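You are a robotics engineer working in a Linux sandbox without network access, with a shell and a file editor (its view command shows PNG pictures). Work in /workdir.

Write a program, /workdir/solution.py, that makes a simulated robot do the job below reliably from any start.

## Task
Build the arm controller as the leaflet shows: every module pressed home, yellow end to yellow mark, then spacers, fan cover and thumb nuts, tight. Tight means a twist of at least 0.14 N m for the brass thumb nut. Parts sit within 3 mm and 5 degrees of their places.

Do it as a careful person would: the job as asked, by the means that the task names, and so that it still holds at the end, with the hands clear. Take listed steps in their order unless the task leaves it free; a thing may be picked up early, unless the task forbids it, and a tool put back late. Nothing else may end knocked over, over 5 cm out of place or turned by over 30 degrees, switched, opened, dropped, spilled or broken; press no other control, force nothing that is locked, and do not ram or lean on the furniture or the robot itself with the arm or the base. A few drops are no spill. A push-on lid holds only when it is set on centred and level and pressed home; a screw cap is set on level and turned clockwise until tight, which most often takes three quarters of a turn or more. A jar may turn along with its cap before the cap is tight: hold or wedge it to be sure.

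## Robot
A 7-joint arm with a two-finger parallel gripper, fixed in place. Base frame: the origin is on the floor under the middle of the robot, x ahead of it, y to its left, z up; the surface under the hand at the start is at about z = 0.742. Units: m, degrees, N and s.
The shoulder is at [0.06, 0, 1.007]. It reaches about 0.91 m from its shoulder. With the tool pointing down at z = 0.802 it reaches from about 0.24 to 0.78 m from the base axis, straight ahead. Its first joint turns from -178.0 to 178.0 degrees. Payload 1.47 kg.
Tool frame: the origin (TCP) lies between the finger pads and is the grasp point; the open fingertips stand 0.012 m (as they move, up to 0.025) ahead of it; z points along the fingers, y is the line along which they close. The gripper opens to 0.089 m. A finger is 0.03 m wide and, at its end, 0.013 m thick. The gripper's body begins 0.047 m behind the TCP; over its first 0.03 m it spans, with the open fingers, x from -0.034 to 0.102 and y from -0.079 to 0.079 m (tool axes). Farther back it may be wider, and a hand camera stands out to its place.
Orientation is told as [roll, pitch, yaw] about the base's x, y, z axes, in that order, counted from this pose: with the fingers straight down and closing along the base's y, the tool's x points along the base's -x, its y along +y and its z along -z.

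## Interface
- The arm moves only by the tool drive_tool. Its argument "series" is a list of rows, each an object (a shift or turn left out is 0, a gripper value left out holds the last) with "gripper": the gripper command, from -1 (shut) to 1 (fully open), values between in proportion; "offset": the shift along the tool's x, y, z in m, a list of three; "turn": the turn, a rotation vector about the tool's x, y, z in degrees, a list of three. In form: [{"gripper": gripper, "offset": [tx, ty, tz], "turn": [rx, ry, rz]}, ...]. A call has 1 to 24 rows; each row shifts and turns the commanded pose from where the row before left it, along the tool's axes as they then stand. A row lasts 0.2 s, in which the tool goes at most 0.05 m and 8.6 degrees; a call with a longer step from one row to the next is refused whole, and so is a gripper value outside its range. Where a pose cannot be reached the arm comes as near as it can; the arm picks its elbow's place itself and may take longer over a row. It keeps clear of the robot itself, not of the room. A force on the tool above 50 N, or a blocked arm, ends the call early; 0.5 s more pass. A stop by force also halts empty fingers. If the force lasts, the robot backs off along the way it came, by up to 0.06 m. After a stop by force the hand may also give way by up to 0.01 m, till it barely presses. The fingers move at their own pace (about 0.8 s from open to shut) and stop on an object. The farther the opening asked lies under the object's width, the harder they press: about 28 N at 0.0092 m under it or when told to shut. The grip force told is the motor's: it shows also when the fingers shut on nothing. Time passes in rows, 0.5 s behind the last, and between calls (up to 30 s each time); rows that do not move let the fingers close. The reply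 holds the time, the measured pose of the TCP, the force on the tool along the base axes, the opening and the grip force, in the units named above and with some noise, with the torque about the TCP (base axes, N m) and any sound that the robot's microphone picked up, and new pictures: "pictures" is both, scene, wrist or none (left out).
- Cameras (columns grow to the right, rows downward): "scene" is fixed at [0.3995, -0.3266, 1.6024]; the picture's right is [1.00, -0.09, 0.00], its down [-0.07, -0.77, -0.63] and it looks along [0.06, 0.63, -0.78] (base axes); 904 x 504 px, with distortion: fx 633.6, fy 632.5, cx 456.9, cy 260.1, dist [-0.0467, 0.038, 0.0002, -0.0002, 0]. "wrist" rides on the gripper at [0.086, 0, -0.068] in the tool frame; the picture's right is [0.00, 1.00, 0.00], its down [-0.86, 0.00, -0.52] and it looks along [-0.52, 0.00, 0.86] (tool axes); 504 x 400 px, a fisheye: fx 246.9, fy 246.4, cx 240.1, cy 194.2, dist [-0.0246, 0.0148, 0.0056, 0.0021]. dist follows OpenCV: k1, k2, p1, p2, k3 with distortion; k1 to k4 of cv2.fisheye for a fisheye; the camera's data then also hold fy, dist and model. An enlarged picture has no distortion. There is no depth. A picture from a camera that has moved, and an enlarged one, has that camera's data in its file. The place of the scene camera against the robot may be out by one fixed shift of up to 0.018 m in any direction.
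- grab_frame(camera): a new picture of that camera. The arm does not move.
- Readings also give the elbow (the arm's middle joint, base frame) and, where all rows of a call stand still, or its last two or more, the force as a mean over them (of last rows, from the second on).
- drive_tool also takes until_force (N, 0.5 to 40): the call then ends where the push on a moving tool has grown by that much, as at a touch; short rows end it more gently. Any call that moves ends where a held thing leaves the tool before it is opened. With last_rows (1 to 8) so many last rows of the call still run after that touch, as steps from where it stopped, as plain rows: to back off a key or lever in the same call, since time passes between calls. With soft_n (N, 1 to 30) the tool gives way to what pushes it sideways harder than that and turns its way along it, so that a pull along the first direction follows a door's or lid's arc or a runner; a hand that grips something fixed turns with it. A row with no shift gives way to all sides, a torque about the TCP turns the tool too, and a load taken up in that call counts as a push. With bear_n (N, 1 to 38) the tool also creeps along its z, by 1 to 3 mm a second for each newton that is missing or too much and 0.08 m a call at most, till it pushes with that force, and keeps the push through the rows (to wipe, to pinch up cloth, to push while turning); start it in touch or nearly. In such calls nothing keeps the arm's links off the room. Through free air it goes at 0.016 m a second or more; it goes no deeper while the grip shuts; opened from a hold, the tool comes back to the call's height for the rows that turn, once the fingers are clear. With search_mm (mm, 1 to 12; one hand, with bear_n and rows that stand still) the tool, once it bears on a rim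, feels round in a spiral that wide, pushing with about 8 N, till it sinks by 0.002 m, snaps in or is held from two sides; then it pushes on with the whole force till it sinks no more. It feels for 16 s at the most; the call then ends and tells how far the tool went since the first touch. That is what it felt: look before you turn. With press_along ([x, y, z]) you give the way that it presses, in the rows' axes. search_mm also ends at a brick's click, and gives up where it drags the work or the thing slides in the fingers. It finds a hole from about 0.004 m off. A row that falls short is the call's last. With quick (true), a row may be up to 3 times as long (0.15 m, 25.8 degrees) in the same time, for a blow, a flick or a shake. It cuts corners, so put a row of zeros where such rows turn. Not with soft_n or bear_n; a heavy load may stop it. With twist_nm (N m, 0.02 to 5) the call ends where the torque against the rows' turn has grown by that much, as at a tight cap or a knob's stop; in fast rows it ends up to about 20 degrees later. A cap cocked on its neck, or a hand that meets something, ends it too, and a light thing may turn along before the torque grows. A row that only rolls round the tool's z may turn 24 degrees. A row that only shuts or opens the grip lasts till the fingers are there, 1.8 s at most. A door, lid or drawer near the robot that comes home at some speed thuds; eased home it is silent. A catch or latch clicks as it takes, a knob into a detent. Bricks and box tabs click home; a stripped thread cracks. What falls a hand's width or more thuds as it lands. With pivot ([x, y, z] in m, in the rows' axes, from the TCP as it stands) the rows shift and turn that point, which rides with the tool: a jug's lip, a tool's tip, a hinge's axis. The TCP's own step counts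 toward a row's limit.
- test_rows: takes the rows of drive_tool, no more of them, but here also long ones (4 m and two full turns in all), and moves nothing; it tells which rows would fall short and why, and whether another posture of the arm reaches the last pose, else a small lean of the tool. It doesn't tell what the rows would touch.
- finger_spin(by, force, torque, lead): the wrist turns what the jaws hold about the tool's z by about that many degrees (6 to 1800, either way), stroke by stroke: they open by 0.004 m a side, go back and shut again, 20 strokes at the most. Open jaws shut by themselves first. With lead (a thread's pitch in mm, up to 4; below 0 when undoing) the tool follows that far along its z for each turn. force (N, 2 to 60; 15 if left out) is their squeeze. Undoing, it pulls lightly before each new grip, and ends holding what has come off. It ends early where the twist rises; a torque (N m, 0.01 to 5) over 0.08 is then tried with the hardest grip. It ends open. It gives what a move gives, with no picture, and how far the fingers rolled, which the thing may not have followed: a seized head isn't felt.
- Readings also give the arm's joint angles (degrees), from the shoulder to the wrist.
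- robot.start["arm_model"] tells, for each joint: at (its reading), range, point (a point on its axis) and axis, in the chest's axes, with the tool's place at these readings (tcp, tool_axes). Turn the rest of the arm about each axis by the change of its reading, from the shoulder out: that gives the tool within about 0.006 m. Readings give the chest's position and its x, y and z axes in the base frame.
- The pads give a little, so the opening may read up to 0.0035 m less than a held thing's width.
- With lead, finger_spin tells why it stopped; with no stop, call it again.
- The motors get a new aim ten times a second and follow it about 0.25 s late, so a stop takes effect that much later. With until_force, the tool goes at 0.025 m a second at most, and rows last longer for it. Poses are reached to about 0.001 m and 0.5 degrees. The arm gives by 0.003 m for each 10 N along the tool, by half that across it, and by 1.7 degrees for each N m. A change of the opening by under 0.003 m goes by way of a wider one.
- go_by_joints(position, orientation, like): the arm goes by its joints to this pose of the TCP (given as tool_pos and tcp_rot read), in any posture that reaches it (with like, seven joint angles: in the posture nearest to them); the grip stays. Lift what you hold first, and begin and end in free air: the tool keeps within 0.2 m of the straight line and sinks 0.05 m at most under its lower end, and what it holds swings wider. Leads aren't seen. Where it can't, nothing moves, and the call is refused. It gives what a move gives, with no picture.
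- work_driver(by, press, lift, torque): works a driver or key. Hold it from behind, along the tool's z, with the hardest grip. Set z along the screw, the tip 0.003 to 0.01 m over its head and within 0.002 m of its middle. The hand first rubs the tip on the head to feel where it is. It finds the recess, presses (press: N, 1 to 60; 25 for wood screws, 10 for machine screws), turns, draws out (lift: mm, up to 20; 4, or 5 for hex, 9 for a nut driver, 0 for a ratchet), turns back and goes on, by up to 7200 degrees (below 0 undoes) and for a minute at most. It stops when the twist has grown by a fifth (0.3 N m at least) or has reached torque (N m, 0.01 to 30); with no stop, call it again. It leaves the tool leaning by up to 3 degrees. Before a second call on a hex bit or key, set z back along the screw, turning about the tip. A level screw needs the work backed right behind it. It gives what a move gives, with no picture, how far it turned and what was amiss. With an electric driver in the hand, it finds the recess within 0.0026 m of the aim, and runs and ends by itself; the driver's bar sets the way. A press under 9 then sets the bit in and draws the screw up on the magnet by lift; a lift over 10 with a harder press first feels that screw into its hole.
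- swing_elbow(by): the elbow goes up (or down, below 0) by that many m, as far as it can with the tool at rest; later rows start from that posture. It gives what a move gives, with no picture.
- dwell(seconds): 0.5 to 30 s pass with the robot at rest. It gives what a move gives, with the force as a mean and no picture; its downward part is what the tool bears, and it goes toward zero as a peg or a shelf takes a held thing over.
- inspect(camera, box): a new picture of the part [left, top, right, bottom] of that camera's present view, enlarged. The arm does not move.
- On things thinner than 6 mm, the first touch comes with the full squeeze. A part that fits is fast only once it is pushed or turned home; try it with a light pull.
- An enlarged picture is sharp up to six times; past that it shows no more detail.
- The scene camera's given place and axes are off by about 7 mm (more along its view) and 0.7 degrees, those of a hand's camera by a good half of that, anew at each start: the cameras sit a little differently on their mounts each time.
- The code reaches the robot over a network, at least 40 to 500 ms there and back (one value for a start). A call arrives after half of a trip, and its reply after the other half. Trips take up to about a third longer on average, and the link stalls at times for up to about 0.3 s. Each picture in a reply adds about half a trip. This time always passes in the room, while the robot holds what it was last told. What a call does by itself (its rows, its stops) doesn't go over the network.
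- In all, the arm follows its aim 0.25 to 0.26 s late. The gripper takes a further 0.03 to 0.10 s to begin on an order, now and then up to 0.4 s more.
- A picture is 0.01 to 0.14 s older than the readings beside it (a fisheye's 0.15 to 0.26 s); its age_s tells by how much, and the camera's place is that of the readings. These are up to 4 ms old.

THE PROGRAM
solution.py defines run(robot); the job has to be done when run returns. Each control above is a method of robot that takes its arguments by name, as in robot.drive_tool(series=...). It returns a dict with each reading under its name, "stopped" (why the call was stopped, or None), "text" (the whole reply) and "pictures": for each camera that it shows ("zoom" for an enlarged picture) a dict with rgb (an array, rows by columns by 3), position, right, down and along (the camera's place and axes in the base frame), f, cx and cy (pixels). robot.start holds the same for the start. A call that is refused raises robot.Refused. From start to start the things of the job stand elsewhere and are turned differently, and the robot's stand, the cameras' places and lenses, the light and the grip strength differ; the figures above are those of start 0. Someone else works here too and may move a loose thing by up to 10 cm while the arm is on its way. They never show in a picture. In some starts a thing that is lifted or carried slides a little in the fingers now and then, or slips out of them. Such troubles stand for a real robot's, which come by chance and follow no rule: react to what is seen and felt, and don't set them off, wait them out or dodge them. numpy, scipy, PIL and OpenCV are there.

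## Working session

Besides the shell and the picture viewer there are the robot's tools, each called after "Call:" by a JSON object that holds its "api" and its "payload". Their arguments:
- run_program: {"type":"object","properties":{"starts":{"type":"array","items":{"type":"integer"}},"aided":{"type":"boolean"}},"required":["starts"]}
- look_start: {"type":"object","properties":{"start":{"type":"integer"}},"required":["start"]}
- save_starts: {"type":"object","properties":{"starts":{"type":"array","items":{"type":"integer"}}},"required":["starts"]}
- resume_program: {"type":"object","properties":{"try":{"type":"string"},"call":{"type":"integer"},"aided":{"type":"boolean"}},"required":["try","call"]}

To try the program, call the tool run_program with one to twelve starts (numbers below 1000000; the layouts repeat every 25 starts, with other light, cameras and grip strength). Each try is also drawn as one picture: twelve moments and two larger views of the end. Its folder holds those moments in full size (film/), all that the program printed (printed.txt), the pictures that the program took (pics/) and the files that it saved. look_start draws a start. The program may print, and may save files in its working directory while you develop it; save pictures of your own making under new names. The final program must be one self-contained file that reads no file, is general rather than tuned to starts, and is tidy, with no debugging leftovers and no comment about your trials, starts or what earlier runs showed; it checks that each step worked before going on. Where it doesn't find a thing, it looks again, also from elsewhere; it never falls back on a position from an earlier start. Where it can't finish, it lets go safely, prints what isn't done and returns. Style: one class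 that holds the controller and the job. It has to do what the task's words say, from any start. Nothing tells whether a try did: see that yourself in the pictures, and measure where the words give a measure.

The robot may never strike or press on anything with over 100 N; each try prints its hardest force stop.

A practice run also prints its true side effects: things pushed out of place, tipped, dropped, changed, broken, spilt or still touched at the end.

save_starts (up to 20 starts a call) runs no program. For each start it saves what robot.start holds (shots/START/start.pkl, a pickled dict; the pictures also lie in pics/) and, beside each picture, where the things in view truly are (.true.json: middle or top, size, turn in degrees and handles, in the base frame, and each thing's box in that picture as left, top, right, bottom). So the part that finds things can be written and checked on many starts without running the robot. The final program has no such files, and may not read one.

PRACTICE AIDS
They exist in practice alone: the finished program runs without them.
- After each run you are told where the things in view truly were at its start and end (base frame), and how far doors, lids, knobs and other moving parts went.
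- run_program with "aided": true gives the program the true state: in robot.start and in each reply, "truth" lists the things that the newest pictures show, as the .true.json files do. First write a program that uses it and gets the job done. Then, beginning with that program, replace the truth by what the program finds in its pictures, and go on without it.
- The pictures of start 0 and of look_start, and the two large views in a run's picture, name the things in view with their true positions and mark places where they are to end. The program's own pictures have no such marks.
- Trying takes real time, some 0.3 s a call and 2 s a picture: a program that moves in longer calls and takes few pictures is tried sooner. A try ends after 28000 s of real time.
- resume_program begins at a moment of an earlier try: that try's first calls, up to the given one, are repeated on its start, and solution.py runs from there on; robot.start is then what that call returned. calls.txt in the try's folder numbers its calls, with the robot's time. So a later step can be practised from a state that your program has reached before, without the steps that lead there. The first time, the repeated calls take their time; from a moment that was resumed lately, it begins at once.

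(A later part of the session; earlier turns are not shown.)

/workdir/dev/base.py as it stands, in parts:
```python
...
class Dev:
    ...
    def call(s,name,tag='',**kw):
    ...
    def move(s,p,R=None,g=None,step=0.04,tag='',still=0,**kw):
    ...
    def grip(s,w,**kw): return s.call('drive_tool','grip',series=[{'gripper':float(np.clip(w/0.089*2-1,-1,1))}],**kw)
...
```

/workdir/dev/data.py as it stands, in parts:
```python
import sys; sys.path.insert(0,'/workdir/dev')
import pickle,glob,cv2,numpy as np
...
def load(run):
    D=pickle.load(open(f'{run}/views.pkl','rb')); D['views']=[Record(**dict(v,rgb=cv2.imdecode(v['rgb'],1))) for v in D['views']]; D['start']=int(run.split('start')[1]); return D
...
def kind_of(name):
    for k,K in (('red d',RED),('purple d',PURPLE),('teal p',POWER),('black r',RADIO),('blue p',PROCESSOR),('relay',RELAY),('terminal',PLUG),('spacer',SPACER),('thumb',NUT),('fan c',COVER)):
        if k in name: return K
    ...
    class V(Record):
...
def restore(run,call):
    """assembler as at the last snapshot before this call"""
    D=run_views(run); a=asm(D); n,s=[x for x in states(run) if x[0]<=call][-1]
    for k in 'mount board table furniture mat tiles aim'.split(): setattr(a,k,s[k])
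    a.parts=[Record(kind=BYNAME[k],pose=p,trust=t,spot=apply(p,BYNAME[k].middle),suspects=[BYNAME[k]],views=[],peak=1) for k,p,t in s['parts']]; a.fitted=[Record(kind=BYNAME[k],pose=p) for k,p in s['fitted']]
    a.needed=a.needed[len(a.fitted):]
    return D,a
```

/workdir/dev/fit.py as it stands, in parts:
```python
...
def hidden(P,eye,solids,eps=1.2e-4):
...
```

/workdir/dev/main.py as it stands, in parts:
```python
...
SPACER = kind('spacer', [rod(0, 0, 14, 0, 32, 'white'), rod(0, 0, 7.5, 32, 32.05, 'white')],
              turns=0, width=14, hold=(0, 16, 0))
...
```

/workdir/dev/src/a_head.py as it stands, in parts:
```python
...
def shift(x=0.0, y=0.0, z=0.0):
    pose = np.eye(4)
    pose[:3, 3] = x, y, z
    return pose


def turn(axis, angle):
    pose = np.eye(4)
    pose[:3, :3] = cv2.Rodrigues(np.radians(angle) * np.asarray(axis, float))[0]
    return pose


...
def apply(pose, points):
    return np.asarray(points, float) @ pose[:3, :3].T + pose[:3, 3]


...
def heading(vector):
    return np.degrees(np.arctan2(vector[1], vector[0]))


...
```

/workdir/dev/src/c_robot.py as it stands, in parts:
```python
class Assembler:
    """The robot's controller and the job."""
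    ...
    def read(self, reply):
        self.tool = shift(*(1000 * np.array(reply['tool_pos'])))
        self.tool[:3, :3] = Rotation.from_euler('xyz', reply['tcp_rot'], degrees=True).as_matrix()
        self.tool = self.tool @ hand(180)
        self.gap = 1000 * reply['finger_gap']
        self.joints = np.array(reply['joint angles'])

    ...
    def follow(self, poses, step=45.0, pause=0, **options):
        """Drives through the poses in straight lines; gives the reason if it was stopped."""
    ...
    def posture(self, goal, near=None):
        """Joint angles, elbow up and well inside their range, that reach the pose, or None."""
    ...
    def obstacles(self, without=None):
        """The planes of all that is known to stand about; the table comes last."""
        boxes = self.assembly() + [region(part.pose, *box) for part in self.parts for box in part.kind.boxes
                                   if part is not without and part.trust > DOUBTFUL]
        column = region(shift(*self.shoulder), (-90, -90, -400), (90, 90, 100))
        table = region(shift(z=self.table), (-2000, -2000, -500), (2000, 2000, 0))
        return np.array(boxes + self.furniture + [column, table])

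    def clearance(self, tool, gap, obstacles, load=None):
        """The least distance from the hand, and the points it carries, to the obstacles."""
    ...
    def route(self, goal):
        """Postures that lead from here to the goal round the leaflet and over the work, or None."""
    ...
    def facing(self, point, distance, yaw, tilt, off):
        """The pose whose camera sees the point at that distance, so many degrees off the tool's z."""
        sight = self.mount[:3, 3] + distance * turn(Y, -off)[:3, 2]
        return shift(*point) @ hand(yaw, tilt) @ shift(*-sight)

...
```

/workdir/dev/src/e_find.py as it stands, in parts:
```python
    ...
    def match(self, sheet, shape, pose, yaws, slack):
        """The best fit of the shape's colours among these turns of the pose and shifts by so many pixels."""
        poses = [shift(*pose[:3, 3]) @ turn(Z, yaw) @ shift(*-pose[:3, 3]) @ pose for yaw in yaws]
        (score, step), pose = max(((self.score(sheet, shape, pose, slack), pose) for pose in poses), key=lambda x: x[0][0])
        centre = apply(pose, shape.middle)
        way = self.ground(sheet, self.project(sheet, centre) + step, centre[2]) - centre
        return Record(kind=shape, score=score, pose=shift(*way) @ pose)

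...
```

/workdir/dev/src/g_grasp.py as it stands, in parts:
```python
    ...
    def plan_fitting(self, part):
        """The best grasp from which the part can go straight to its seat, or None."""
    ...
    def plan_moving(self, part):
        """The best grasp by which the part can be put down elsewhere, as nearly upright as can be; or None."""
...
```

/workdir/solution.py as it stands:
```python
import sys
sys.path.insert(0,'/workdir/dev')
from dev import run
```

View /workdir/runs/019_start154/film.png

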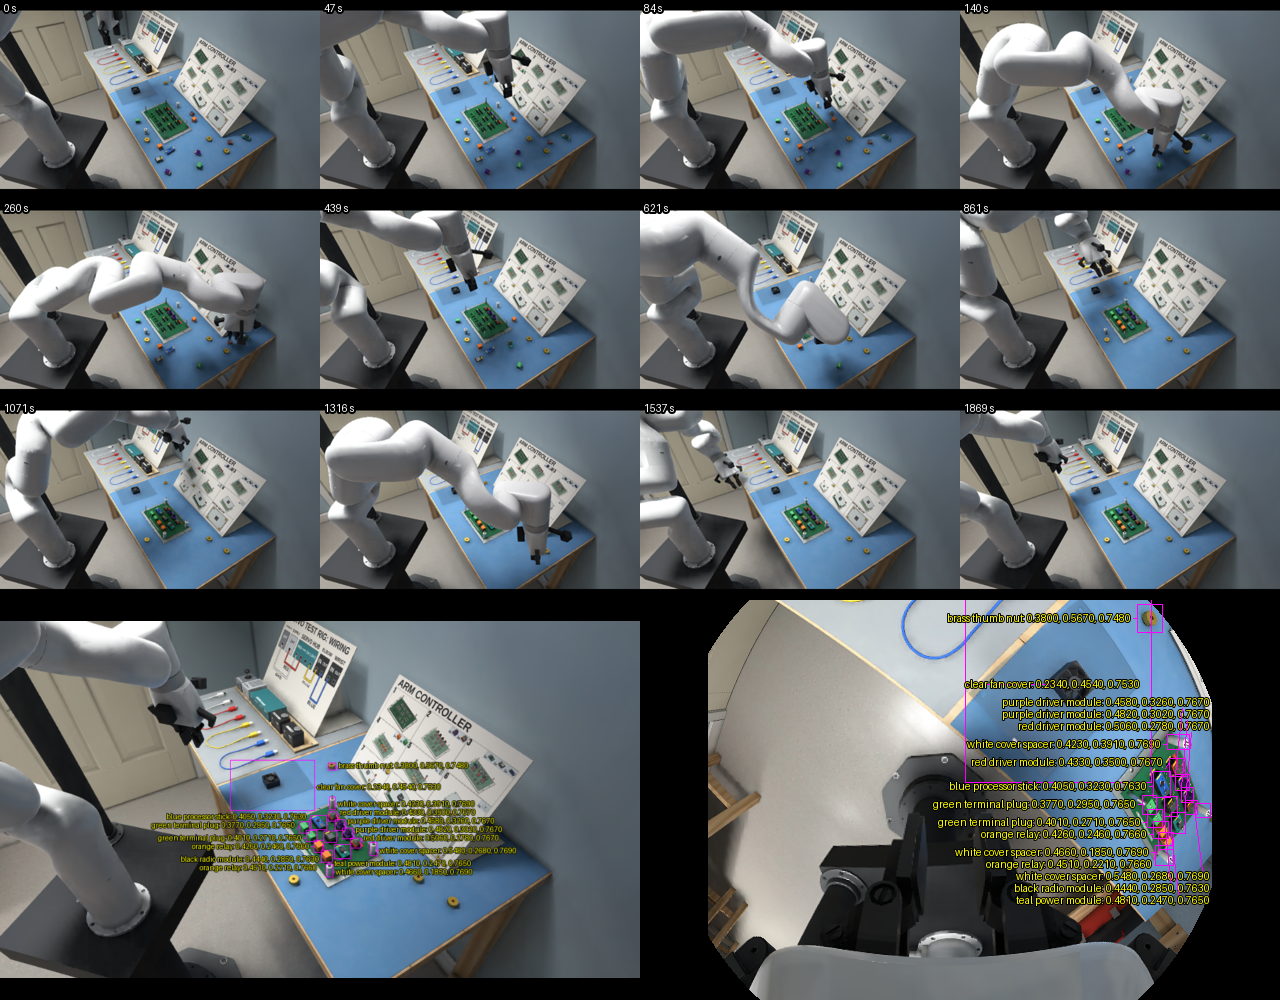

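```bash
cd /workdir; sed -n 797,925p runs/019_start154/trace.txt | grep -v "dwell\|inspect" | cut -c1-200; grep -n "studied spacer@\[-23" runs/019_start154/trace.txt
```

```text
# ===== 14 spacer
599 go_by_joints  t961.5 [441.4, 585.8, 983.9] [-0.3, 25.0, -123.0] gap 20.8
# seen ['spacer@[-236.0, 326.0] y45 m0.91 t1.41']
602 go_by_joints  t965.2 [401.8, 628.6, 991.3] [0.0, 10.0, -118.5] gap 20.8
# seen ['thumb nut@[-240.0, 153.0] y45 m0.82 t1.30', 'spacer@[-236.0, 326.0] y46 m0.89 t1.39']
605 go_by_joints  t969.1 [296.4, 480.9, 991.5] [0.0, 10.0, -116.0] gap 20.8
# seen ['thumb nut@[-241.0, 153.0] y45 m0.87 t1.37']
608 go_by_joints  t973.1 [405.5, 369.7, 991.3] [-0.2, 10.1, -133.0] gap 20.8
# seen []
611 go_by_joints  t977.1 [191.8, 366.1, 991.6] [0.1, 10.0, -109.3] gap 20.8
# seen ['thumb nut@[-271.0, -124.0] y45 m0.34 t0.68', 'fan cover@[-266.0, -31.0] y86 m0.69 t1.17']
614 go_by_joints  t981.4 [516.5, 260.6, 991.3] [0.1, 9.9, -150.3] gap 20.8
# seen ['thumb nut@[195.0, 105.0] y45 m0.85 t1.35']
617 go_by_joints  t985.7 [295.5, 255.7, 991.1] [0.2, 10.0, -132.4] gap 20.8
# seen ['thumb nut@[58.0, -130.0] y45 m0.93 t1.43']
620 go_by_joints  t989.1 [405.1, 152.1, 991.0] [0.0, 10.0, -156.0] gap 20.8
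# seen ['thumb nut@[58.0, -131.0] y44 m0.86 t1.36']
623 go_by_joints  t993.8 [728.0, 230.7, 968.4] [0.2, 24.9, -160.6] gap 20.8
# seen []
626 go_by_joints  t996.9 [634.5, 151.1, 991.5] [-0.1, 10.4, -165.0] gap 20.8
# seen ['thumb nut@[195.0, 104.0] y45 m0.86 t1.36', 'thumb nut@[280.0, 125.0] y44 m0.95 t1.45']
629 go_by_joints  t1001.1 [287.5, 132.9, 870.2] [0.3, 10.1, -95.2] gap 20.8
# seen []
632 go_by_joints  t1004.5 [521.7, 46.6, 991.1] [-0.2, 9.8, -174.0] gap 20.8
# seen []
635 go_by_joints  t1008.5 [757.4, 160.8, 869.9] [0.0, 10.0, -167.0] gap 20.8
# seen []
638 go_by_joints  t1013.4 [153.3, 332.4, 870.0] [0.1, 10.2, -105.5] gap 20.8
# seen []
641 go_by_joints  t1017.2 [240.0, 209.5, 870.0] [-0.2, 10.2, -76.1] gap 20.8
# seen ['spacer@[-153.0, -175.0] y45 m0.33 t0.83']
644 go_by_joints  t1020.3 [212.7, 271.2, 832.9] [-0.1, -0.2, -44.8] gap 20.8
645 drive series=1 g=24.0 t1021.1 [213.0, 271.4, 833.3] [-0.1, -0.2, -44.8] gap 23.7
# fit pick spacer q0.19 [0.24, -0.27, -0.48, -0.0, 0.0, 0.15]
# support 0.08
# support 0.20
# !!!!! the spacer is not where it was
648 drive series=1 until_force=20 t1023.2 [213.0, 271.4, 842.6] [0.0, -0.2, -44.8] gap 23.7
# ===== 14 spacer
649 go_by_joints  t1025.7 [392.7, 248.8, 1000.5] [0.3, 12.2, -143.3] gap 23.7
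652 go_by_joints  t1031.2 [514.0, 122.2, 934.3] [-0.3, 42.0, -68.1] gap 23.7
655 go_by_joints  t1038.7 [300.7, 399.1, 934.3] [-0.1, 42.0, 141.7] gap 23.7
# board search None
658 go_by_joints  t1045.3 [231.0, 213.2, 877.1] [0.2, 10.2, -74.1] gap 23.7
# seen []
661 go_by_joints  t1049.3 [262.4, 166.0, 788.4] [-0.1, 45.0, -66.6] gap 23.7
664 go_by_joints  t1052.1 [262.2, 166.1, 848.6] [-0.1, 44.8, -66.6] gap 23.7
# refused go_by_joints it found no way there; nothing moved
665 go_by_joints  t1056.2 [165.9, 166.2, 819.7] [2.6, -30.7, -134.2] gap 23.7
666 go_by_joints  t1059.8 [121.0, 286.5, 788.8] [0.0, 45.0, 163.4] gap 23.7
# studied spacer@[-149.0, -174.0] y44 t-0.00 q0.15 z-0.0 ['spac']
669 go_by_joints  t1065.3 [186.9, 221.3, 1007.0] [-0.3, 10.0, -119.4] gap 23.7
# seen []
672 go_by_joints  t1070.5 [441.6, 585.0, 984.4] [0.0, 25.0, -122.8] gap 23.7
# seen ['spacer@[-236.0, 326.0] y45 m0.93 t1.43']
675 go_by_joints  t1073.7 [402.0, 628.3, 991.2] [-0.2, 10.1, -118.4] gap 23.7
# seen ['thumb nut@[-240.0, 153.0] y45 m0.82 t1.30', 'spacer@[-236.0, 326.0] y44 m0.88 t1.38']
678 go_by_joints  t1078.0 [296.2, 480.9, 991.8] [-0.2, 10.0, -116.3] gap 23.7
# seen ['thumb nut@[-242.0, 153.0] y45 m0.87 t1.37', 'fan cover@[-265.0, -29.0] y91 m0.32 t0.82']
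681 go_by_joints  t1081.8 [404.4, 369.9, 991.4] [0.0, 10.0, -133.1] gap 23.7
# seen []
684 go_by_joints  t1085.6 [192.5, 366.5, 991.4] [0.1, 10.3, -109.5] gap 23.7
# seen ['fan cover@[-266.0, -30.0] y86 m0.69 t1.16']
687 go_by_joints  t1090.3 [516.9, 260.0, 991.6] [0.0, 10.1, -150.3] gap 23.7 cpu1.2
# seen ['thumb nut@[195.0, 105.0] y45 m0.83 t1.33']
690 go_by_joints  t1094.4 [295.2, 255.2, 991.5] [-0.1, 10.2, -132.5] gap 23.7
# seen ['thumb nut@[59.0, -130.0] y45 m0.93 t1.43']
693 go_by_joints  t1098.5 [404.1, 152.1, 991.1] [-0.1, 10.1, -155.9] gap 23.7
```

```bash
cd /workdir; cat > tmp/k1.py <<'E'
import sys,re; sys.path.insert(0,'/workdir/dev')
from data import *
from collections import defaultdict
R=defaultdict(list); M=[]
for run in sorted(glob.glob('/workdir/runs/01[5789]*')):
    ls=open(run+'/trace.txt').read().split('\n')
    for i,l in enumerate(ls):
        if l.startswith('# ====='): K=l.split(' ',3)[3]
        if l.startswith('# miss'): miss=eval(l[7:]); j=i; M.append(norm(miss[:2]))
        if l.startswith('# sunk'):
            v=eval(l[7:l.rindex(']')+1]); R[K].append((v[2],l.split()[-1],i-j-1,run[-12:],i+1,miss[:2]))
for K,v in R.items():
    v.sort(); z=np.array([x[0] for x in v]); print(K,len(v),np.percentile(z,[0,10,50,90,100]),'feel',sum(x[2]>1 for x in v),'noclick',sum(x[1]=='False' for x in v))
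    for x in v:
        if x[0]>np.median(z)+.9 or (x[2]>1): print('    ',x)
print(np.percentile(M,[10,50,75,90,97,100]))
E
python tmp/k1.py | cut -c1-150; python - <<'E'
import sys; sys.path.insert(0,'/workdir/dev')
from data import *
run='/workdir/runs/019_start157'
L=pickle.load(open(run+'/log.pkl','rb')); B=pickle.load(open(run+'/views.pkl','rb'))['board']
print(L[532]['text'])
for n in list(range(530,545))+[570,580,700,900,1100]:
    for t in L[n].get('truth') or []:
        p=apply(inv(B),np.array(t['centre'])*1e3)
        if 'terminal' in t['name'] and abs(p[0]+52)<6 and abs(p[1]+43)<6: print(n+1,p.round(1),t.get('tilt'),t['yaw'],{k:v for k,v in t.items() if k not in('name','centre','box','yaw')} if n==540 else '')
E
```

```text
red driver 55 [-1.61 -0.16  0.43  1.41  2.37] feel 0 noclick 0
     (1.36, 'True', 1, '019_start159', 231, [-0.14, 0.19])
     (1.44, 'True', 1, '019_start150', 273, [0.15, -0.01])
     (1.52, 'True', 1, '018_start130', 105, [-0.28, -0.72])
     (1.62, 'True', 1, '018_start132', 194, [0.5, -0.22])
     (1.84, 'True', 1, '019_start154', 283, [-1.15, 0.19])
     (1.91, 'True', 1, '019_start152', 287, [-0.06, -0.17])
     (2.37, 'True', 1, '019_start157', 302, [-0.05, 0.07])
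purple driver 58 [-1.2  -0.4   0.25  0.93  9.36] feel 2 noclick 1
     (1.25, 'True', 1, '017_start112', 272, [-0.35, 0.75])
     (1.4, 'True', 1, '/015_start36', 135, [-0.18, 0.53])
     (1.8, 'True', 2, '017_start101', 253, [0.71, -0.6])
     (9.36, 'False', 2, '017_start104', 289, [-0.04, 0.22])
teal power module 27 [-0.85 -0.32  0.17  0.64  1.33] feel 0 noclick 0
     (1.33, 'True', 1, '019_start150', 316, [-0.17, 0.21])
black radio module 27 [-0.64 -0.3   0.45  1.13  6.14] feel 3 noclick 2
     (0.11, 'True', 2, '017_start101', 789, [0.11, 0.31])
     (3.31, 'False', 2, '017_start101', 689, [-0.05, 0.01])
     (6.14, 'False', 2, '017_start101', 737, [-0.32, -0.22])
blue processor 34 [-1.26 -0.68  0.21  7.27 10.91] feel 5 noclick 5
     (1.18, 'True', 1, '019_start159', 367, [-0.11, -0.11])
     (5.87, 'False', 2, '017_start101', 825, [-0.06, 0.22])
     (7.87, 'False', 2, '017_start101', 875, [-0.94, 0.55])
     (9.57, 'False', 2, '017_start101', 1025, [0.19, 0.31])
     (10.5, 'False', 2, '017_start101', 975, [0.19, 0.31])
     (10.91, 'False', 2, '017_start101', 925, [-0.26, 0.26])
orange relay 54 [-3.04 -0.66 -0.15  0.69  2.49] feel 0 noclick 0
     (0.93, 'True', 1, '017_start100', 968, [0.21, -0.49])
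     (2.49, 'True', 1, '/015_start50', 352, [0.0, -0.17])
green plug 51 [-1.39 -1.07 -0.24  1.1   6.9 ] feel 3 noclick 4
     (0.68, 'True', 1, '019_start155', 696, [-0.22, 0.18])
     (0.95, 'True', 1, '019_start152', 700, [0.07, 0.43])
     (1.1, 'True', 1, '019_start150', 595, [-0.1, -0.17])
     (2.09, 'True', 1, '019_start157', 701, [0.39, -0.87])
     (3.19, 'True', 1, '018_start134', 2286, [0.43, -1.2])
     (5.06, 'False', 2, '017_start104', 1312, [-0.11, -0.21])
     (5.8, 'False', 2, '017_start104', 1365, [-0.51, -0.3])
     (6.9, 'False', 2, '017_start104', 1262, [-0.12, 0.13])
spacer 66 [-2.82 -1.26 -0.63 -0.08  0.19] feel 11 noclick 66
     (-2.69, 'False', 2, '018_start127', 2521, [0.28, -0.1])
     (-1.02, 'False', 2, '019_start155', 837, [-0.04, 0.7])
     (-0.98, 'False', 2, '019_start162', 901, [1.51, 0.55])
     (-0.91, 'False', 2, '019_start154', 740, [-0.3, -0.18])
     (-0.85, 'False', 2, '/015_start36', 605, [0.28, -0.16])
     (-0.79, 'False', 2, '018_start130', 2252, [-0.3, -0.17])
     (-0.31, 'False', 2, '019_start152', 887, [-0.88, 0.66])
     (-0.28, 'False', 2, '019_start150', 735, [0.09, 0.19])
     (-0.2, 'False', 2, '/015_start53', 720, [-0.59, 0.18])
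     (-0.19, 'False', 2, '019_start150', 642, [0.02, 0.78])
     (-0.18, 'False', 2, '017_start112', 1160, [0.2, 0.15])
fan cover 13 [-1.03 -0.44 -0.22  0.03  0.16] feel 0 noclick 13
[0.17 0.37 0.67 0.95 1.21 1.95]
t: 932.3
tool_pos: [0.4126, 0.33, 0.7929]
tcp_rot: [0.0, 0.1, 134.7]
wrist_force: [0.8, 1.8, -4.4]
moment: [0.02, -0.03, 0.02]
finger_gap: 0.0148
gripper_force: 28.1
joint angles: [48.9, 18.2, -5.8, 125.4, 3.0, 36.5, 86.3]
elbow: [0.1564, 0.1045, 1.2674]
joints allow a turn about the tool's z of: [130.0, -300.0]
chest position: [0.0001, 0.0002, 1.007]
chest axes: [[1.0, 0.0, -0.0001], [0.0, 1.0, -0.0001], [0.0001, 0.0001, 1.0]]
heard: snap
stopped in row 1: the force on the tool changed by as much as was asked; the commanded pose now lies on the row's line, as far along as the tool got
531 [-51.  -42.8  22.2] 0 135.0 
532 [-50.3 -43.5  22.2] 0 135.0 
533 [-51.7 -43.5  15.2] 0 135.0 
534 [-51.7 -43.5  15.2] 0 135.0 
535 [-51.7 -43.5  15.2] 0 135.0 
536 [-51.7 -43.5  15.2] 0 135.0 
537 [-51.7 -43.5  15.2] 0 135.0 
538 [-51.7 -43.5  15.2] 0 135.0 
539 [-51.7 -43.5  15.2] 0 135.0 
540 [-51.7 -43.5  15.2] 0 135.0 
541 [-51.7 -43.5  15.2] 0 135.0 {'size': [0.021, 0.015, 0.021], 'tilt': 0, 'foot_top_z': [0.758, 0.779]}
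542 [-51.7 -43.5  15.2] 0 135.0 
543 [-51.7 -43.5  15.2] 0 135.0 
544 [-51.7 -43.5  15.2] 0 135.0 
545 [-51.7 -43.5  15.2] 0 135.0 
571 [-51.7 -43.5  15.2] 0 135.0 
581 [-51.7 -43.5  15.2] 0 135.0 
701 [-51.7 -43.5  15.2] 0 135.0 
901 [-51.7 -43.5  15.2] 0 135.0 
1101 [-51.7 -43.5  15.2] 0 135.0 
```

```bash
cd /workdir; cat > dev/x1.py <<'E'
from dev import *
def run(robot):
    st=pickle.load(open('/workdir/shots/7/start.pkl','rb')); now=robot.start
    class R:
        start={**st,**{k:v for k,v in now.items() if k!='pictures'}}; Refused=robot.Refused
        def __getattr__(s,k): return getattr(robot,k)
    a=Assembler(R()); print('arm_model' in now, list(now.get('pictures') or {}))
    def plug(r): return [t['centre'] for t in r.get('truth') or [] if 'terminal' in t['name']]
    for k in range(3):
        z=a.tool[2,3]; a.aim=a.tool
        stop=a.follow([shift(z=-8)@a.aim],until_force=15); r=a.call('dwell',seconds=.5); print(k,round(a.tool[2,3]-z,2),stop,r['wrist_force'],a.gap,plug(r),a.clicked)
    a.grip(22); a.move(shift(z=80)@a.aim)
    rng=np.random.default_rng(0); base=a.aim; out={0:[],1:[],2:[]}
    for k in range(24):
        goal=shift(*rng.uniform(-90,90,2),0)@base@turn(Z,rng.uniform(-40,40)); mode=k%3
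        a.move(shift(z=40)@goal); a.follow([goal],until_force=2.5); ms=[]
        for i in range(5):
            miss=(goal-a.tool)[:3,3]*(1,1,0); ms.append(norm(miss))
            if i==4: break
            if mode==0: a.follow([shift(*miss)@a.aim],pause=1,until_force=5)
            elif mode==1: a.follow([shift(*miss*.6)@a.aim],pause=1,until_force=5)
            else:
                aim=shift(*miss*(i>0))@a.aim; side=np.cross(Z,goal[:3,3])/norm(goal[:2,3])
                a.follow([shift(*(3*side+4*Z))@aim,aim],pause=1,until_force=5)
        a.follow([shift(z=-9)@a.aim],until_force=20); ms.append(norm((goal-a.tool)[:2,3])); out[mode].append(ms)
    for m in out: print(m); print(np.round(out[m],1)); print(np.mean(out[m],0).round(2))
E
printf "import sys\nsys.path.insert(0,'/workdir/dev')\nfrom x1 import run\n" > solution.py; sed -n 528,536p runs/019_start157/calls.txt | cut -c1-150
```

```text
528 926.5 s drive_tool
529 927.6 s drive_tool
530 928.6 s drive_tool
531 929.7 s drive_tool
532 930.8 s drive_tool
533 932.3 s drive_tool
534 933.4 s drive_tool
535 934.8 s drive_tool
536 937.4 s go_by_joints
```

Call:
{"api": "resume_program", "payload": {"try": "019_start157", "call": 533, "aided": true}}

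```text
start 157: the program ran to its end; ended at 1170 s after 176 calls; force stops 0; side effects: none; picture: runs/020_start157/film.png
truly, at the start (base frame, m): white cover spacer middle [0.415, 0.646, 0.758], turned -135.0 degrees; white cover spacer middle [0.489, 0.487, 0.758], turned -71.0 degrees; white cover spacer middle [0.439, 0.625, 0.758], turned -71.0 degrees; white cover spacer middle [0.367, 0.672, 0.758], turned 62.0 degrees; clear fan cover middle [0.281, 0.492, 0.753], turned -151.0 degrees; red driver module middle [0.417, 0.263, 0.753], turned -52.0 degrees; purple driver module middle [0.61, 0.105, 0.753], turned -100.0 degrees; purple driver module middle [0.584, 0.154, 0.753], turned -19.0 degrees; red driver module middle [0.57, 0.064, 0.753], turned -93.0 degrees; blue processor stick middle [0.593, 0.214, 0.749], turned 158.0 degrees; black radio module middle [0.355, 0.245, 0.749], turned 25.0 degrees; teal power module middle [0.625, 0.248, 0.752], turned 128.0 degrees; orange relay middle [0.773, 0.254, 0.753], turned 133.0 degrees; orange relay middle [0.543, 0.133, 0.753], turned -166.0 degrees; green terminal plug middle [0.525, 0.17, 0.752], turned -51.0 degrees; green terminal plug middle [0.582, 0.382, 0.752], turned 177.0 degrees
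truly, at the end (base frame, m): white cover spacer middle [0.415, 0.646, 0.758], turned -135.0 degrees; white cover spacer middle [0.489, 0.487, 0.758], turned -71.0 degrees; white cover spacer middle [0.439, 0.625, 0.758], turned -71.0 degrees; white cover spacer middle [0.367, 0.672, 0.758], turned 62.0 degrees; clear fan cover middle [0.281, 0.492, 0.753], turned -151.0 degrees; red driver module middle [0.469, 0.385, 0.766], turned -45.0 degrees; purple driver module middle [0.517, 0.338, 0.767], turned -45.0 degrees; purple driver module middle [0.493, 0.361, 0.767], turned -45.0 degrees; red driver module middle [0.541, 0.314, 0.767], turned -45.0 degrees; blue processor stick middle [0.441, 0.358, 0.763], turned -45.0 degrees; black radio module middle [0.48, 0.32, 0.763], turned -45.0 degrees; teal power module middle [0.516, 0.283, 0.765], turned -45.0 degrees; orange relay middle [0.486, 0.257, 0.766], turned 135.0 degrees; orange relay middle [0.462, 0.281, 0.766], turned 135.0 degrees; green terminal plug middle [0.525, 0.17, 0.752], turned -51.0 degrees; green terminal plug middle [0.412, 0.33, 0.765], turned 135.0 degrees
True []
0 -4.4 None [-1.6, 0.0, 5.9] 14.6 [[0.525, 0.17, 0.752], [0.413, 0.33, 0.766]] False
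1 -1.0 stopped in row 1: the force on the tool changed by as much as was asked; the commanded pose now lies on the row's line, as far along as the tool got [0.2, 2.9, -1.5] 14.6 [[0.525, 0.17, 0.752], [0.412, 0.33, 0.765]] True
2 0.0 stopped in row 1: the force on the tool changed by as much as was asked; the commanded pose now lies on the row's line, as far along as the tool got [0.0, 2.3, -0.2] 14.6 [[0.525, 0.17, 0.752], [0.412, 0.33, 0.765]] True
0
[[1.1 0.9 0.4 0.4 0.9 0.7]
 [2.2 1.6 0.5 0.4 0.6 0.6]
 [1.1 0.4 0.4 0.7 0.6 0.7]
 [3.1 1.4 1.4 1.3 0.5 0.7]
 [1.1 0.2 1.1 0.3 0.3 0.3]
 [0.5 1.  0.8 1.  0.8 0.9]
 [1.3 0.2 0.1 0.1 0.1 0.4]
 [0.8 0.6 1.3 0.8 0.7 0.5]]
[1.39 0.78 0.75 0.61 0.55 0.61]
1
[[0.9 0.7 0.9 0.7 0.7 0.5]
 [0.7 0.7 0.7 0.6 0.6 0.6]
 [1.5 0.7 0.8 0.8 0.7 0.3]
 [1.1 0.2 0.1 0.1 1.3 0.8]
 [3.  0.7 0.5 1.2 0.3 0.8]
 [0.6 0.6 0.7 1.  0.8 0.4]
 [1.9 0.6 0.6 0.9 0.7 0.8]
 [1.  1.  0.2 0.2 0.2 0.7]]
[1.33 0.65 0.58 0.69 0.66 0.61]
2
[[1.1 0.7 0.2 0.1 0.4 0.4]
 [0.9 0.5 1.  1.3 0.3 0.6]
 [1.4 0.5 1.1 0.5 0.3 0.7]
 [1.4 0.5 0.1 0.6 0.9 1.8]
 [1.  1.2 0.2 0.2 0.9 0.6]
 [0.8 0.8 0.8 0.8 0.4 0.4]
 [1.  0.3 1.4 1.2 0.6 0.5]
 [2.1 1.  0.2 0.2 0.2 1.4]]
[1.21 0.69 0.63 0.62 0.51 0.81]
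```

```bash
cd /workdir; cat > tmp/g6.py <<'E'
import os; os.environ['OMP_NUM_THREADS']=os.environ['OPENBLAS_NUM_THREADS']='1'
import sys; sys.path.insert(0,'/workdir/dev')
from data import *
import data,time
from collections import Counter
data.run_views=lambda run:dict(pickle.load(open(f'/workdir/runs/{run}/views.pkl','rb')),start=int(run.split('start')[1]))
run='019_start154'; D,a=restore(run,598); L=pickle.load(open(f'/workdir/runs/{run}/log.pkl','rb')); a.read(L[596]); a.seat=a.board@shift(-88,-58,0)
part=[p for p in a.parts if p.kind is SPACER and p.trust>1][0]; print(apply(inv(a.board),part.spot),part.spot)
point=part.spot; ob=a.obstacles()
for dist in (200,240,280):
  C=Counter()
  for tilt,y in product((10,25,40,-10),(0,45,-45,90,-90,135,-135)):
    pose=a.facing(point,dist,heading(point-a.shoulder)+y,tilt,12)
    c=(bool(hidden(point[None],(pose@a.mount)[:3,3],a.furniture)[0]),round(a.clearance(pose,a.gap,ob)),a.posture(pose) is not None, a.route(pose) is not None)
    if c[2]: print(dist,tilt,y,c,[round(a.clearance(pose,a.gap,ob[[k]])) for k in range(len(ob)-7,len(ob)-2)])
print(a.plan_fitting(part) is not None); p=a.plan_moving(part); print(p and (p.stance,p.room))
E
python tmp/g6.py
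```

```text
[-236.6   326.18    5.05] [505.15 686.92 758.25]
200 25 0 (False, -10, True, True) [-10, 30, 30, 30, 30]
200 25 45 (True, -77, True, True) [-77, 15, 30, 30, 30]
200 25 -45 (False, 8, True, True) [30, 30, 30, 30, 8]
200 40 0 (False, -13, True, True) [-13, 30, 30, 30, 30]
200 40 45 (True, -76, True, True) [-76, 30, 30, 30, 30]
200 40 -45 (False, -5, True, True) [30, 30, 30, 30, -5]
240 25 0 (False, -6, True, True) [-6, 30, 30, 30, 30]
240 25 45 (True, -51, True, True) [-51, 20, 30, 30, 30]
240 25 -45 (False, 13, True, True) [30, 30, 30, 30, 13]
240 40 0 (False, 6, True, True) [6, 30, 30, 30, 30]
240 40 45 (True, -51, True, True) [-51, 30, 30, 30, 30]
240 40 -45 (False, 23, True, True) [30, 30, 30, 30, 23]
280 25 0 (False, 18, True, True) [18, 30, 30, 30, 30]
280 25 45 (True, -29, True, True) [-29, 25, 30, 30, 30]
280 25 -45 (False, 30, True, True) [30, 30, 30, 30, 30]
280 40 0 (False, 30, True, True) [30, 30, 30, 30, 30]
280 40 45 (True, -26, True, True) [-26, 30, 30, 30, 30]
280 40 -45 (False, 30, True, True) [30, 30, 30, 30, 30]
False
(array([-8.27, 54.93,  5.88,  0.33,  7.38, -3.45,  0.77]), np.float64(1.9090359139570543))
```

```bash
cd /workdir; cat > tmp/k2.py <<'E'
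import sys,re; sys.path.insert(0,'/workdir/dev')
from data import *
from collections import defaultdict
T=defaultdict(list); Fa=[]
for run in sorted(glob.glob('/workdir/runs/01[789]*')):
    L=pickle.load(open(run+'/log.pkl','rb')); D=pickle.load(open(run+'/views.pkl','rb')); B=D['board']; V={v['call']:v for v in D['views']}; n=0
    for l in open(run+'/trace.txt'):
        m=re.match(r'(\d+) ',l)
        if m: n=int(m[1])
        if l.startswith('# seen') and n in V and 'examine' in V[n]['caller']:
            tr=[(kind_of(t['name']),apply(inv(B),np.array(t['centre'])*1e3),t.get('tilt',0)) for e in L[max(0,n-3):n+1] for t in e.get('truth') or [] if kind_of(t['name'])]
            for s in eval(l[7:]):
                m=re.match(r'(.*?)@\[(.*?), (.*?)\] y\S+ m(\S+) t(\S+)',s); p=np.array([float(m[2]),float(m[3])]); me,t=float(m[4]),float(m[5])
                if t<=.82: continue
                near=[(k,q,ti) for k,q,ti in tr if norm(q[:2]-p)<12]
                ok=any(k.name.startswith(m[1]) and norm(q[:2]-p)<4 and (ti<10 or k is SPACER and ti>170) for k,q,ti in near)
                if ok: T[m[1]].append(me)
                elif len(L[n-1].get('truth') or [])<16: Fa.append((me,t,m[1],p.tolist(),[(k.name[:6],ti) for k,q,ti in near][:1],run[-3:]))
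for k,v in T.items(): print(k,len(v),np.percentile(v,[0,3,10,50]))
Fa.sort(reverse=True); print(len(Fa)); print(*[f for f in Fa if not f[4]][:40],sep='\n'); print(*[f for f in Fa if f[4]][:25],sep='\n')
E
python tmp/k2.py | cut -c1-150
```

```text
spacer 233 [0.5  0.59 0.67 0.8 ]
red drive 85 [0.74 0.77 0.81 0.9 ]
green plu 173 [0.47 0.55 0.6  0.77]
purple dr 88 [0.73 0.78 0.81 0.89]
orange re 167 [0.58 0.63 0.71 0.86]
teal powe 76 [0.66 0.71 0.72 0.81]
black rad 82 [0.71 0.73 0.77 0.88]
blue proc 81 [0.71 0.75 0.78 0.88]
fan cover 64 [0.33 0.48 0.64 0.73]
thumb nut 1 [0.81 0.81 0.81 0.81]
6
(0.83, 1.33, 'spacer', [-226.0, 128.0], [], '130')
(0.81, 1.21, 'fan cover', [-244.0, -19.0], [], '130')
(0.77, 1.2, 'fan cover', [-244.0, -19.0], [], '130')
(0.75, 1.15, 'fan cover', [-244.0, -19.0], [], '130')
(0.74, 1.21, 'fan cover', [-244.0, -19.0], [], '130')
(0.73, 1.13, 'fan cover', [-244.0, -19.0], [], '130')
```

```bash
cd /workdir; n=$(grep -n "===== 16 thumb" runs/019_start159/trace.txt | head -1 | cut -d: -f1); sed -n "$((n+14)),$((n+42))p" runs/019_start159/trace.txt | grep -v "dwell\|inspect\|measure_grip" | cut -c1-330; grep -h "screwed" runs/019*/trace.txt | awk '{print $5}' | tr -d ']' | sort -n | tr '\n' ' '; echo; python - <<'E'
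import pickle,glob
from collections import Counter
C=Counter()
for r in sorted(glob.glob('/workdir/runs/019*')):
    L=pickle.load(open(r+'/log.pkl','rb')); out=[]; tot=0
    for e in L:
        if e['name']=='finger_spin':
            tot+=e['fingers rolled']; C[e['stopped']]+=1
            if e['stopped']: out.append(round(tot)); tot=0; last=e
    print(r[-3:],out)
print(C); print(last['text'])
E
```

```text
686 drive series=2 until_force=5 t1112.2 [402.4, 242.7, 769.2] [0.0, 0.0, -143.4] gap 31.5
687 drive series=1 g=0.0 t1113.5 [402.3, 242.7, 769.2] [0.0, 0.0, -143.4] gap 21.2
688 drive series=1 until_force=12 t1114.5 [403.3, 242.8, 778.6] [0.0, 0.0, -143.4] gap 21.2
689 drive series=3 t1115.8 [403.6, 242.3, 834.1] [0.0, 0.0, -143.4] gap 21.2
690 drive series=12 t1119.0 [442.5, 333.7, 870.1] [0.0, -0.2, -79.2] gap 21.2
691 drive series=10 t1121.7 [459.2, 427.8, 844.7] [0.2, 0.1, -15.2] gap 21.2
694 drive series=1 until_force=2.5 t1124.5 [459.0, 427.4, 823.8] [0.1, 0.2, -15.3] gap 21.2
# miss [-0.14, 0.32, 9.0]
695 drive series=1 until_force=2 t1125.6 [458.3, 427.2, 821.0] [0.0, 0.2, -15.3] gap 21.2 F[1.0, 1.6, -3.7] STOP stopped in row 1: the force on the tool changed by as much as was asked
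696 drive series=17 bear_n=3 t1129.7 [458.2, 427.5, 820.3] [0.3, 0.1, 89.7] gap 20.5 F[-4.3, -3.7, 2.7]
697 drive series=1 until_force=2.5 t1130.7 [458.2, 427.5, 820.3] [0.2, 0.1, 89.6] gap 20.5 STOP stopped in row 1: the force on the tool changed by as much as was asked
698 drive series=1 until_force=4 t1131.6 [458.2, 427.5, 820.3] [0.2, 0.1, 89.7] gap 20.5
699 finger_spin by=1440 force=20 torque=0.22 lead=1 t1200.1 [458.4, 427.2, 817.8] [0.2, -0.7, 39.4] gap 32.4 ['fingers rolled: 1130.0', 'strokes: 7']
700 finger_spin by=1440 force=20 torque=0.22 lead=1 t1264.1 [458.0, 426.9, 815.2] [-0.8, -0.2, 178.3] gap 32.2 STOP the twist at the wrist rose to the torque asked for ['fingers rolled: 800.0', 'strokes: 7']
# screwed [-0.15, -0.02, 0.4]
701 drive series=1 g=39.2 t1265.1 [458.0, 426.9, 815.2] [-0.8, -0.2, 178.3] gap 38.5
702 drive series=4 t1266.6 [458.7, 427.3, 865.8] [-0.9, -0.2, 178.3] gap 38.5
703 go_by_joints  t1268.4 [419.5, 278.2, 996.8] [-0.2, 12.1, -142.5] gap 38.5
706 go_by_joints  t1273.1 [551.2, 151.2, 926.7] [0.1, 41.9, -67.2] gap 38.5
-2.4 -1.61 -1.54 -1.31 -1.3 -1.29 -1.03 -1.0 -0.91 -0.9 -0.76 -0.16 -0.06 -0.01 0.34 0.4 0.43 0.52 0.53 0.7 0.75 0.76 0.79 0.92 1.0 1.05 1.24 1.29 1.4 1.5 1.77 2.15 
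150 [1941, 1930, 1936, 1943]
151 []
152 [2119, 1925, 1909, 2040]
154 []
155 [1937, 1937, 1932, 1915]
156 [1947, 1920, 1937, 1952]
157 [1940, 1950, 1936, 1921]
159 [1930, 1919, 1950, 1921]
161 [1951, 1931, 1962, 1952]
162 [1934, 2130, 1929, 1937]
Counter({None: 36, 'the twist at the wrist rose to the torque asked for': 32})
t: 2237.8
tool_pos: [0.376, 0.3445, 0.816]
tcp_rot: [-1.1, -0.5, 162.0]
wrist_force: [-0.1, 0.5, -0.4]
mean force: [-0.02, -0.07, 0.2]
moment: [-0.02, 0.04, 0.01]
finger_gap: 0.0323
gripper_force: 0.0
joint angles: [34.3, 12.8, 13.0, 129.1, -3.1, 37.7, 67.4]
elbow: [0.1466, 0.0713, 1.2819]
chest position: [0.0, -0.0001, 1.0072]
chest axes: [[1.0, 0.0, 0.0], [0.0, 1.0, 0.0], [0.0, 0.0, 1.0]]
fingers rolled: 837.0
strokes: 7
stopped: the twist at the wrist rose to the torque asked for
```

```bash
cd /workdir; grep -h -A2 "search_mm" runs/019*/trace.txt runs/017_start101/trace.txt | grep -v "^--" | cut -c1-330 | sed -n '1,9p;19,33p'
```

```text
474 drive series=3 bear_n=10 search_mm=3 t758.2 [458.6, 356.6, 794.0] [-0.1, 0.5, -100.4] gap 13.8 STOP stopped in row 3: it sank and bears again, or is held from two sides ['mean force: [-1.21, -0.95, 3.75]', 'the tool went since the first touch: [-0.0008, -0.0009, -0.0412]']
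# sunk [-0.09, 0.35, -0.19] False
475 drive series=1 g=20.8 t759.3 [458.6, 356.7, 794.0] [-0.1, 0.5, -100.3] gap 20.9
543 drive series=3 bear_n=10 search_mm=3 t860.9 [500.9, 150.1, 792.2] [0.0, 0.2, 134.8] gap 13.7 STOP stopped in row 3: it sank and bears again, or is held from two sides ['mean force: [-1.5, -0.63, 4.41]', 'the tool went since the first touch: [-0.0004, 0.0002, -0.0261]']
# sunk [0.44, 0.44, -0.28] False
544 drive series=1 g=20.7 t861.9 [501.0, 150.2, 792.2] [0.0, 0.3, 134.8] gap 20.9
665 drive series=3 bear_n=10 search_mm=3 t1235.7 [359.7, 27.8, 792.9] [0.1, -0.6, 99.6] gap 13.5 STOP stopped in row 3: it sank and bears again, or is held from two sides ['mean force: [-0.04, -0.82, 6.22]', 'the tool went since the first touch: [-0.0001, -0.0004, -0.0001]']
# sunk [-0.25, 0.19, -0.31] False
666 drive series=1 g=20.5 t1236.8 [359.7, 27.9, 792.9] [0.1, -0.6, 99.6] gap 20.7
182 drive series=3 bear_n=20 search_mm=3 t267.1 [458.5, 325.0, 793.4] [-0.5, -0.3, -44.6] gap 10.1 STOP stopped in row 3: it sank and bears again, or is held from two sides ['mean force: [-0.36, 0.53, 8.66]', 'the tool went since the first touch: [-0.0011, 0.0009, -0.0065]', 'heard: snap']
# sunk [-0.69, 0.23, 1.8] True
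183 drive series=1 g=17.1 t268.1 [459.3, 325.9, 793.7] [-0.4, -0.3, -44.6] gap 17.4 F[0.7, 0.7, 3.1] ['mean force: [0.68, 0.44, 2.23]']
489 drive series=3 bear_n=20 search_mm=3 t841.8 [442.8, 280.6, 785.3] [-4.2, 5.9, -135.4] gap 28.9 F[0.1, -0.8, 2.9] STOP stopped in row 3: it sank and bears again, or is held from two sides ['mean force: [0.24, -0.03, 8.74]', 'the tool went since the first touch: [-0.0008, -0.003, -0.0031]']
# sunk [-0.33, -0.07, 3.31] False
490 drive series=3 bear_n=25 search_mm=3 t850.4 [443.0, 279.5, 784.0] [-5.7, 8.0, -135.3] gap 28.9 F[-1.1, -1.1, 2.6] STOP stopped in row 3: it sank and bears again, or is held from two sides ['mean force: [-1.46, -1.55, 8.14]', 'the tool went since the first touch: [-0.0002, -0.0011, -0.0013]']
# !!!!! the black radio module does not hold
491 drive series=5 until_force=20 t854.9 [443.9, 279.8, 881.8] [-5.6, 8.0, -135.3] gap 28.9
524 drive series=3 bear_n=20 search_mm=3 t931.5 [443.2, 284.4, 788.0] [0.1, 1.8, -136.5] gap 28.8 F[6.5, 6.4, 3.6] ['mean force: [0.22, -0.89, 7.22]', 'the tool went since the first touch: [-0.0009, -0.0008, -0.0009]']
# sunk [-0.62, 0.18, 6.14] False
# !!!!! the black radio module does not go home
563 drive series=3 bear_n=20 search_mm=3 t1021.2 [444.2, 283.3, 782.9] [-1.6, 2.5, -134.1] gap 28.9 STOP stopped in row 3: it sank and bears again, or is held from two sides ['mean force: [0.05, 0.0, 8.57]', 'the tool went since the first touch: [-0.0002, -0.001, -0.0051]', 'heard: snap']
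# sunk [0.4, 0.29, 0.11] True
564 drive series=1 g=35.9 t1022.2 [444.0, 283.2, 782.7] [-1.6, 2.5, -134.1] gap 35.7
587 drive series=3 bear_n=20 search_mm=3 t1058.8 [408.3, 317.5, 786.7] [1.4, 0.3, -136.2] gap 42.9 STOP stopped in row 3: it sank and bears again, or is held from two sides ['mean force: [-1.92, -2.47, 8.37]', 'the tool went since the first touch: [0.0028, -0.0059, -0.0113]']
```

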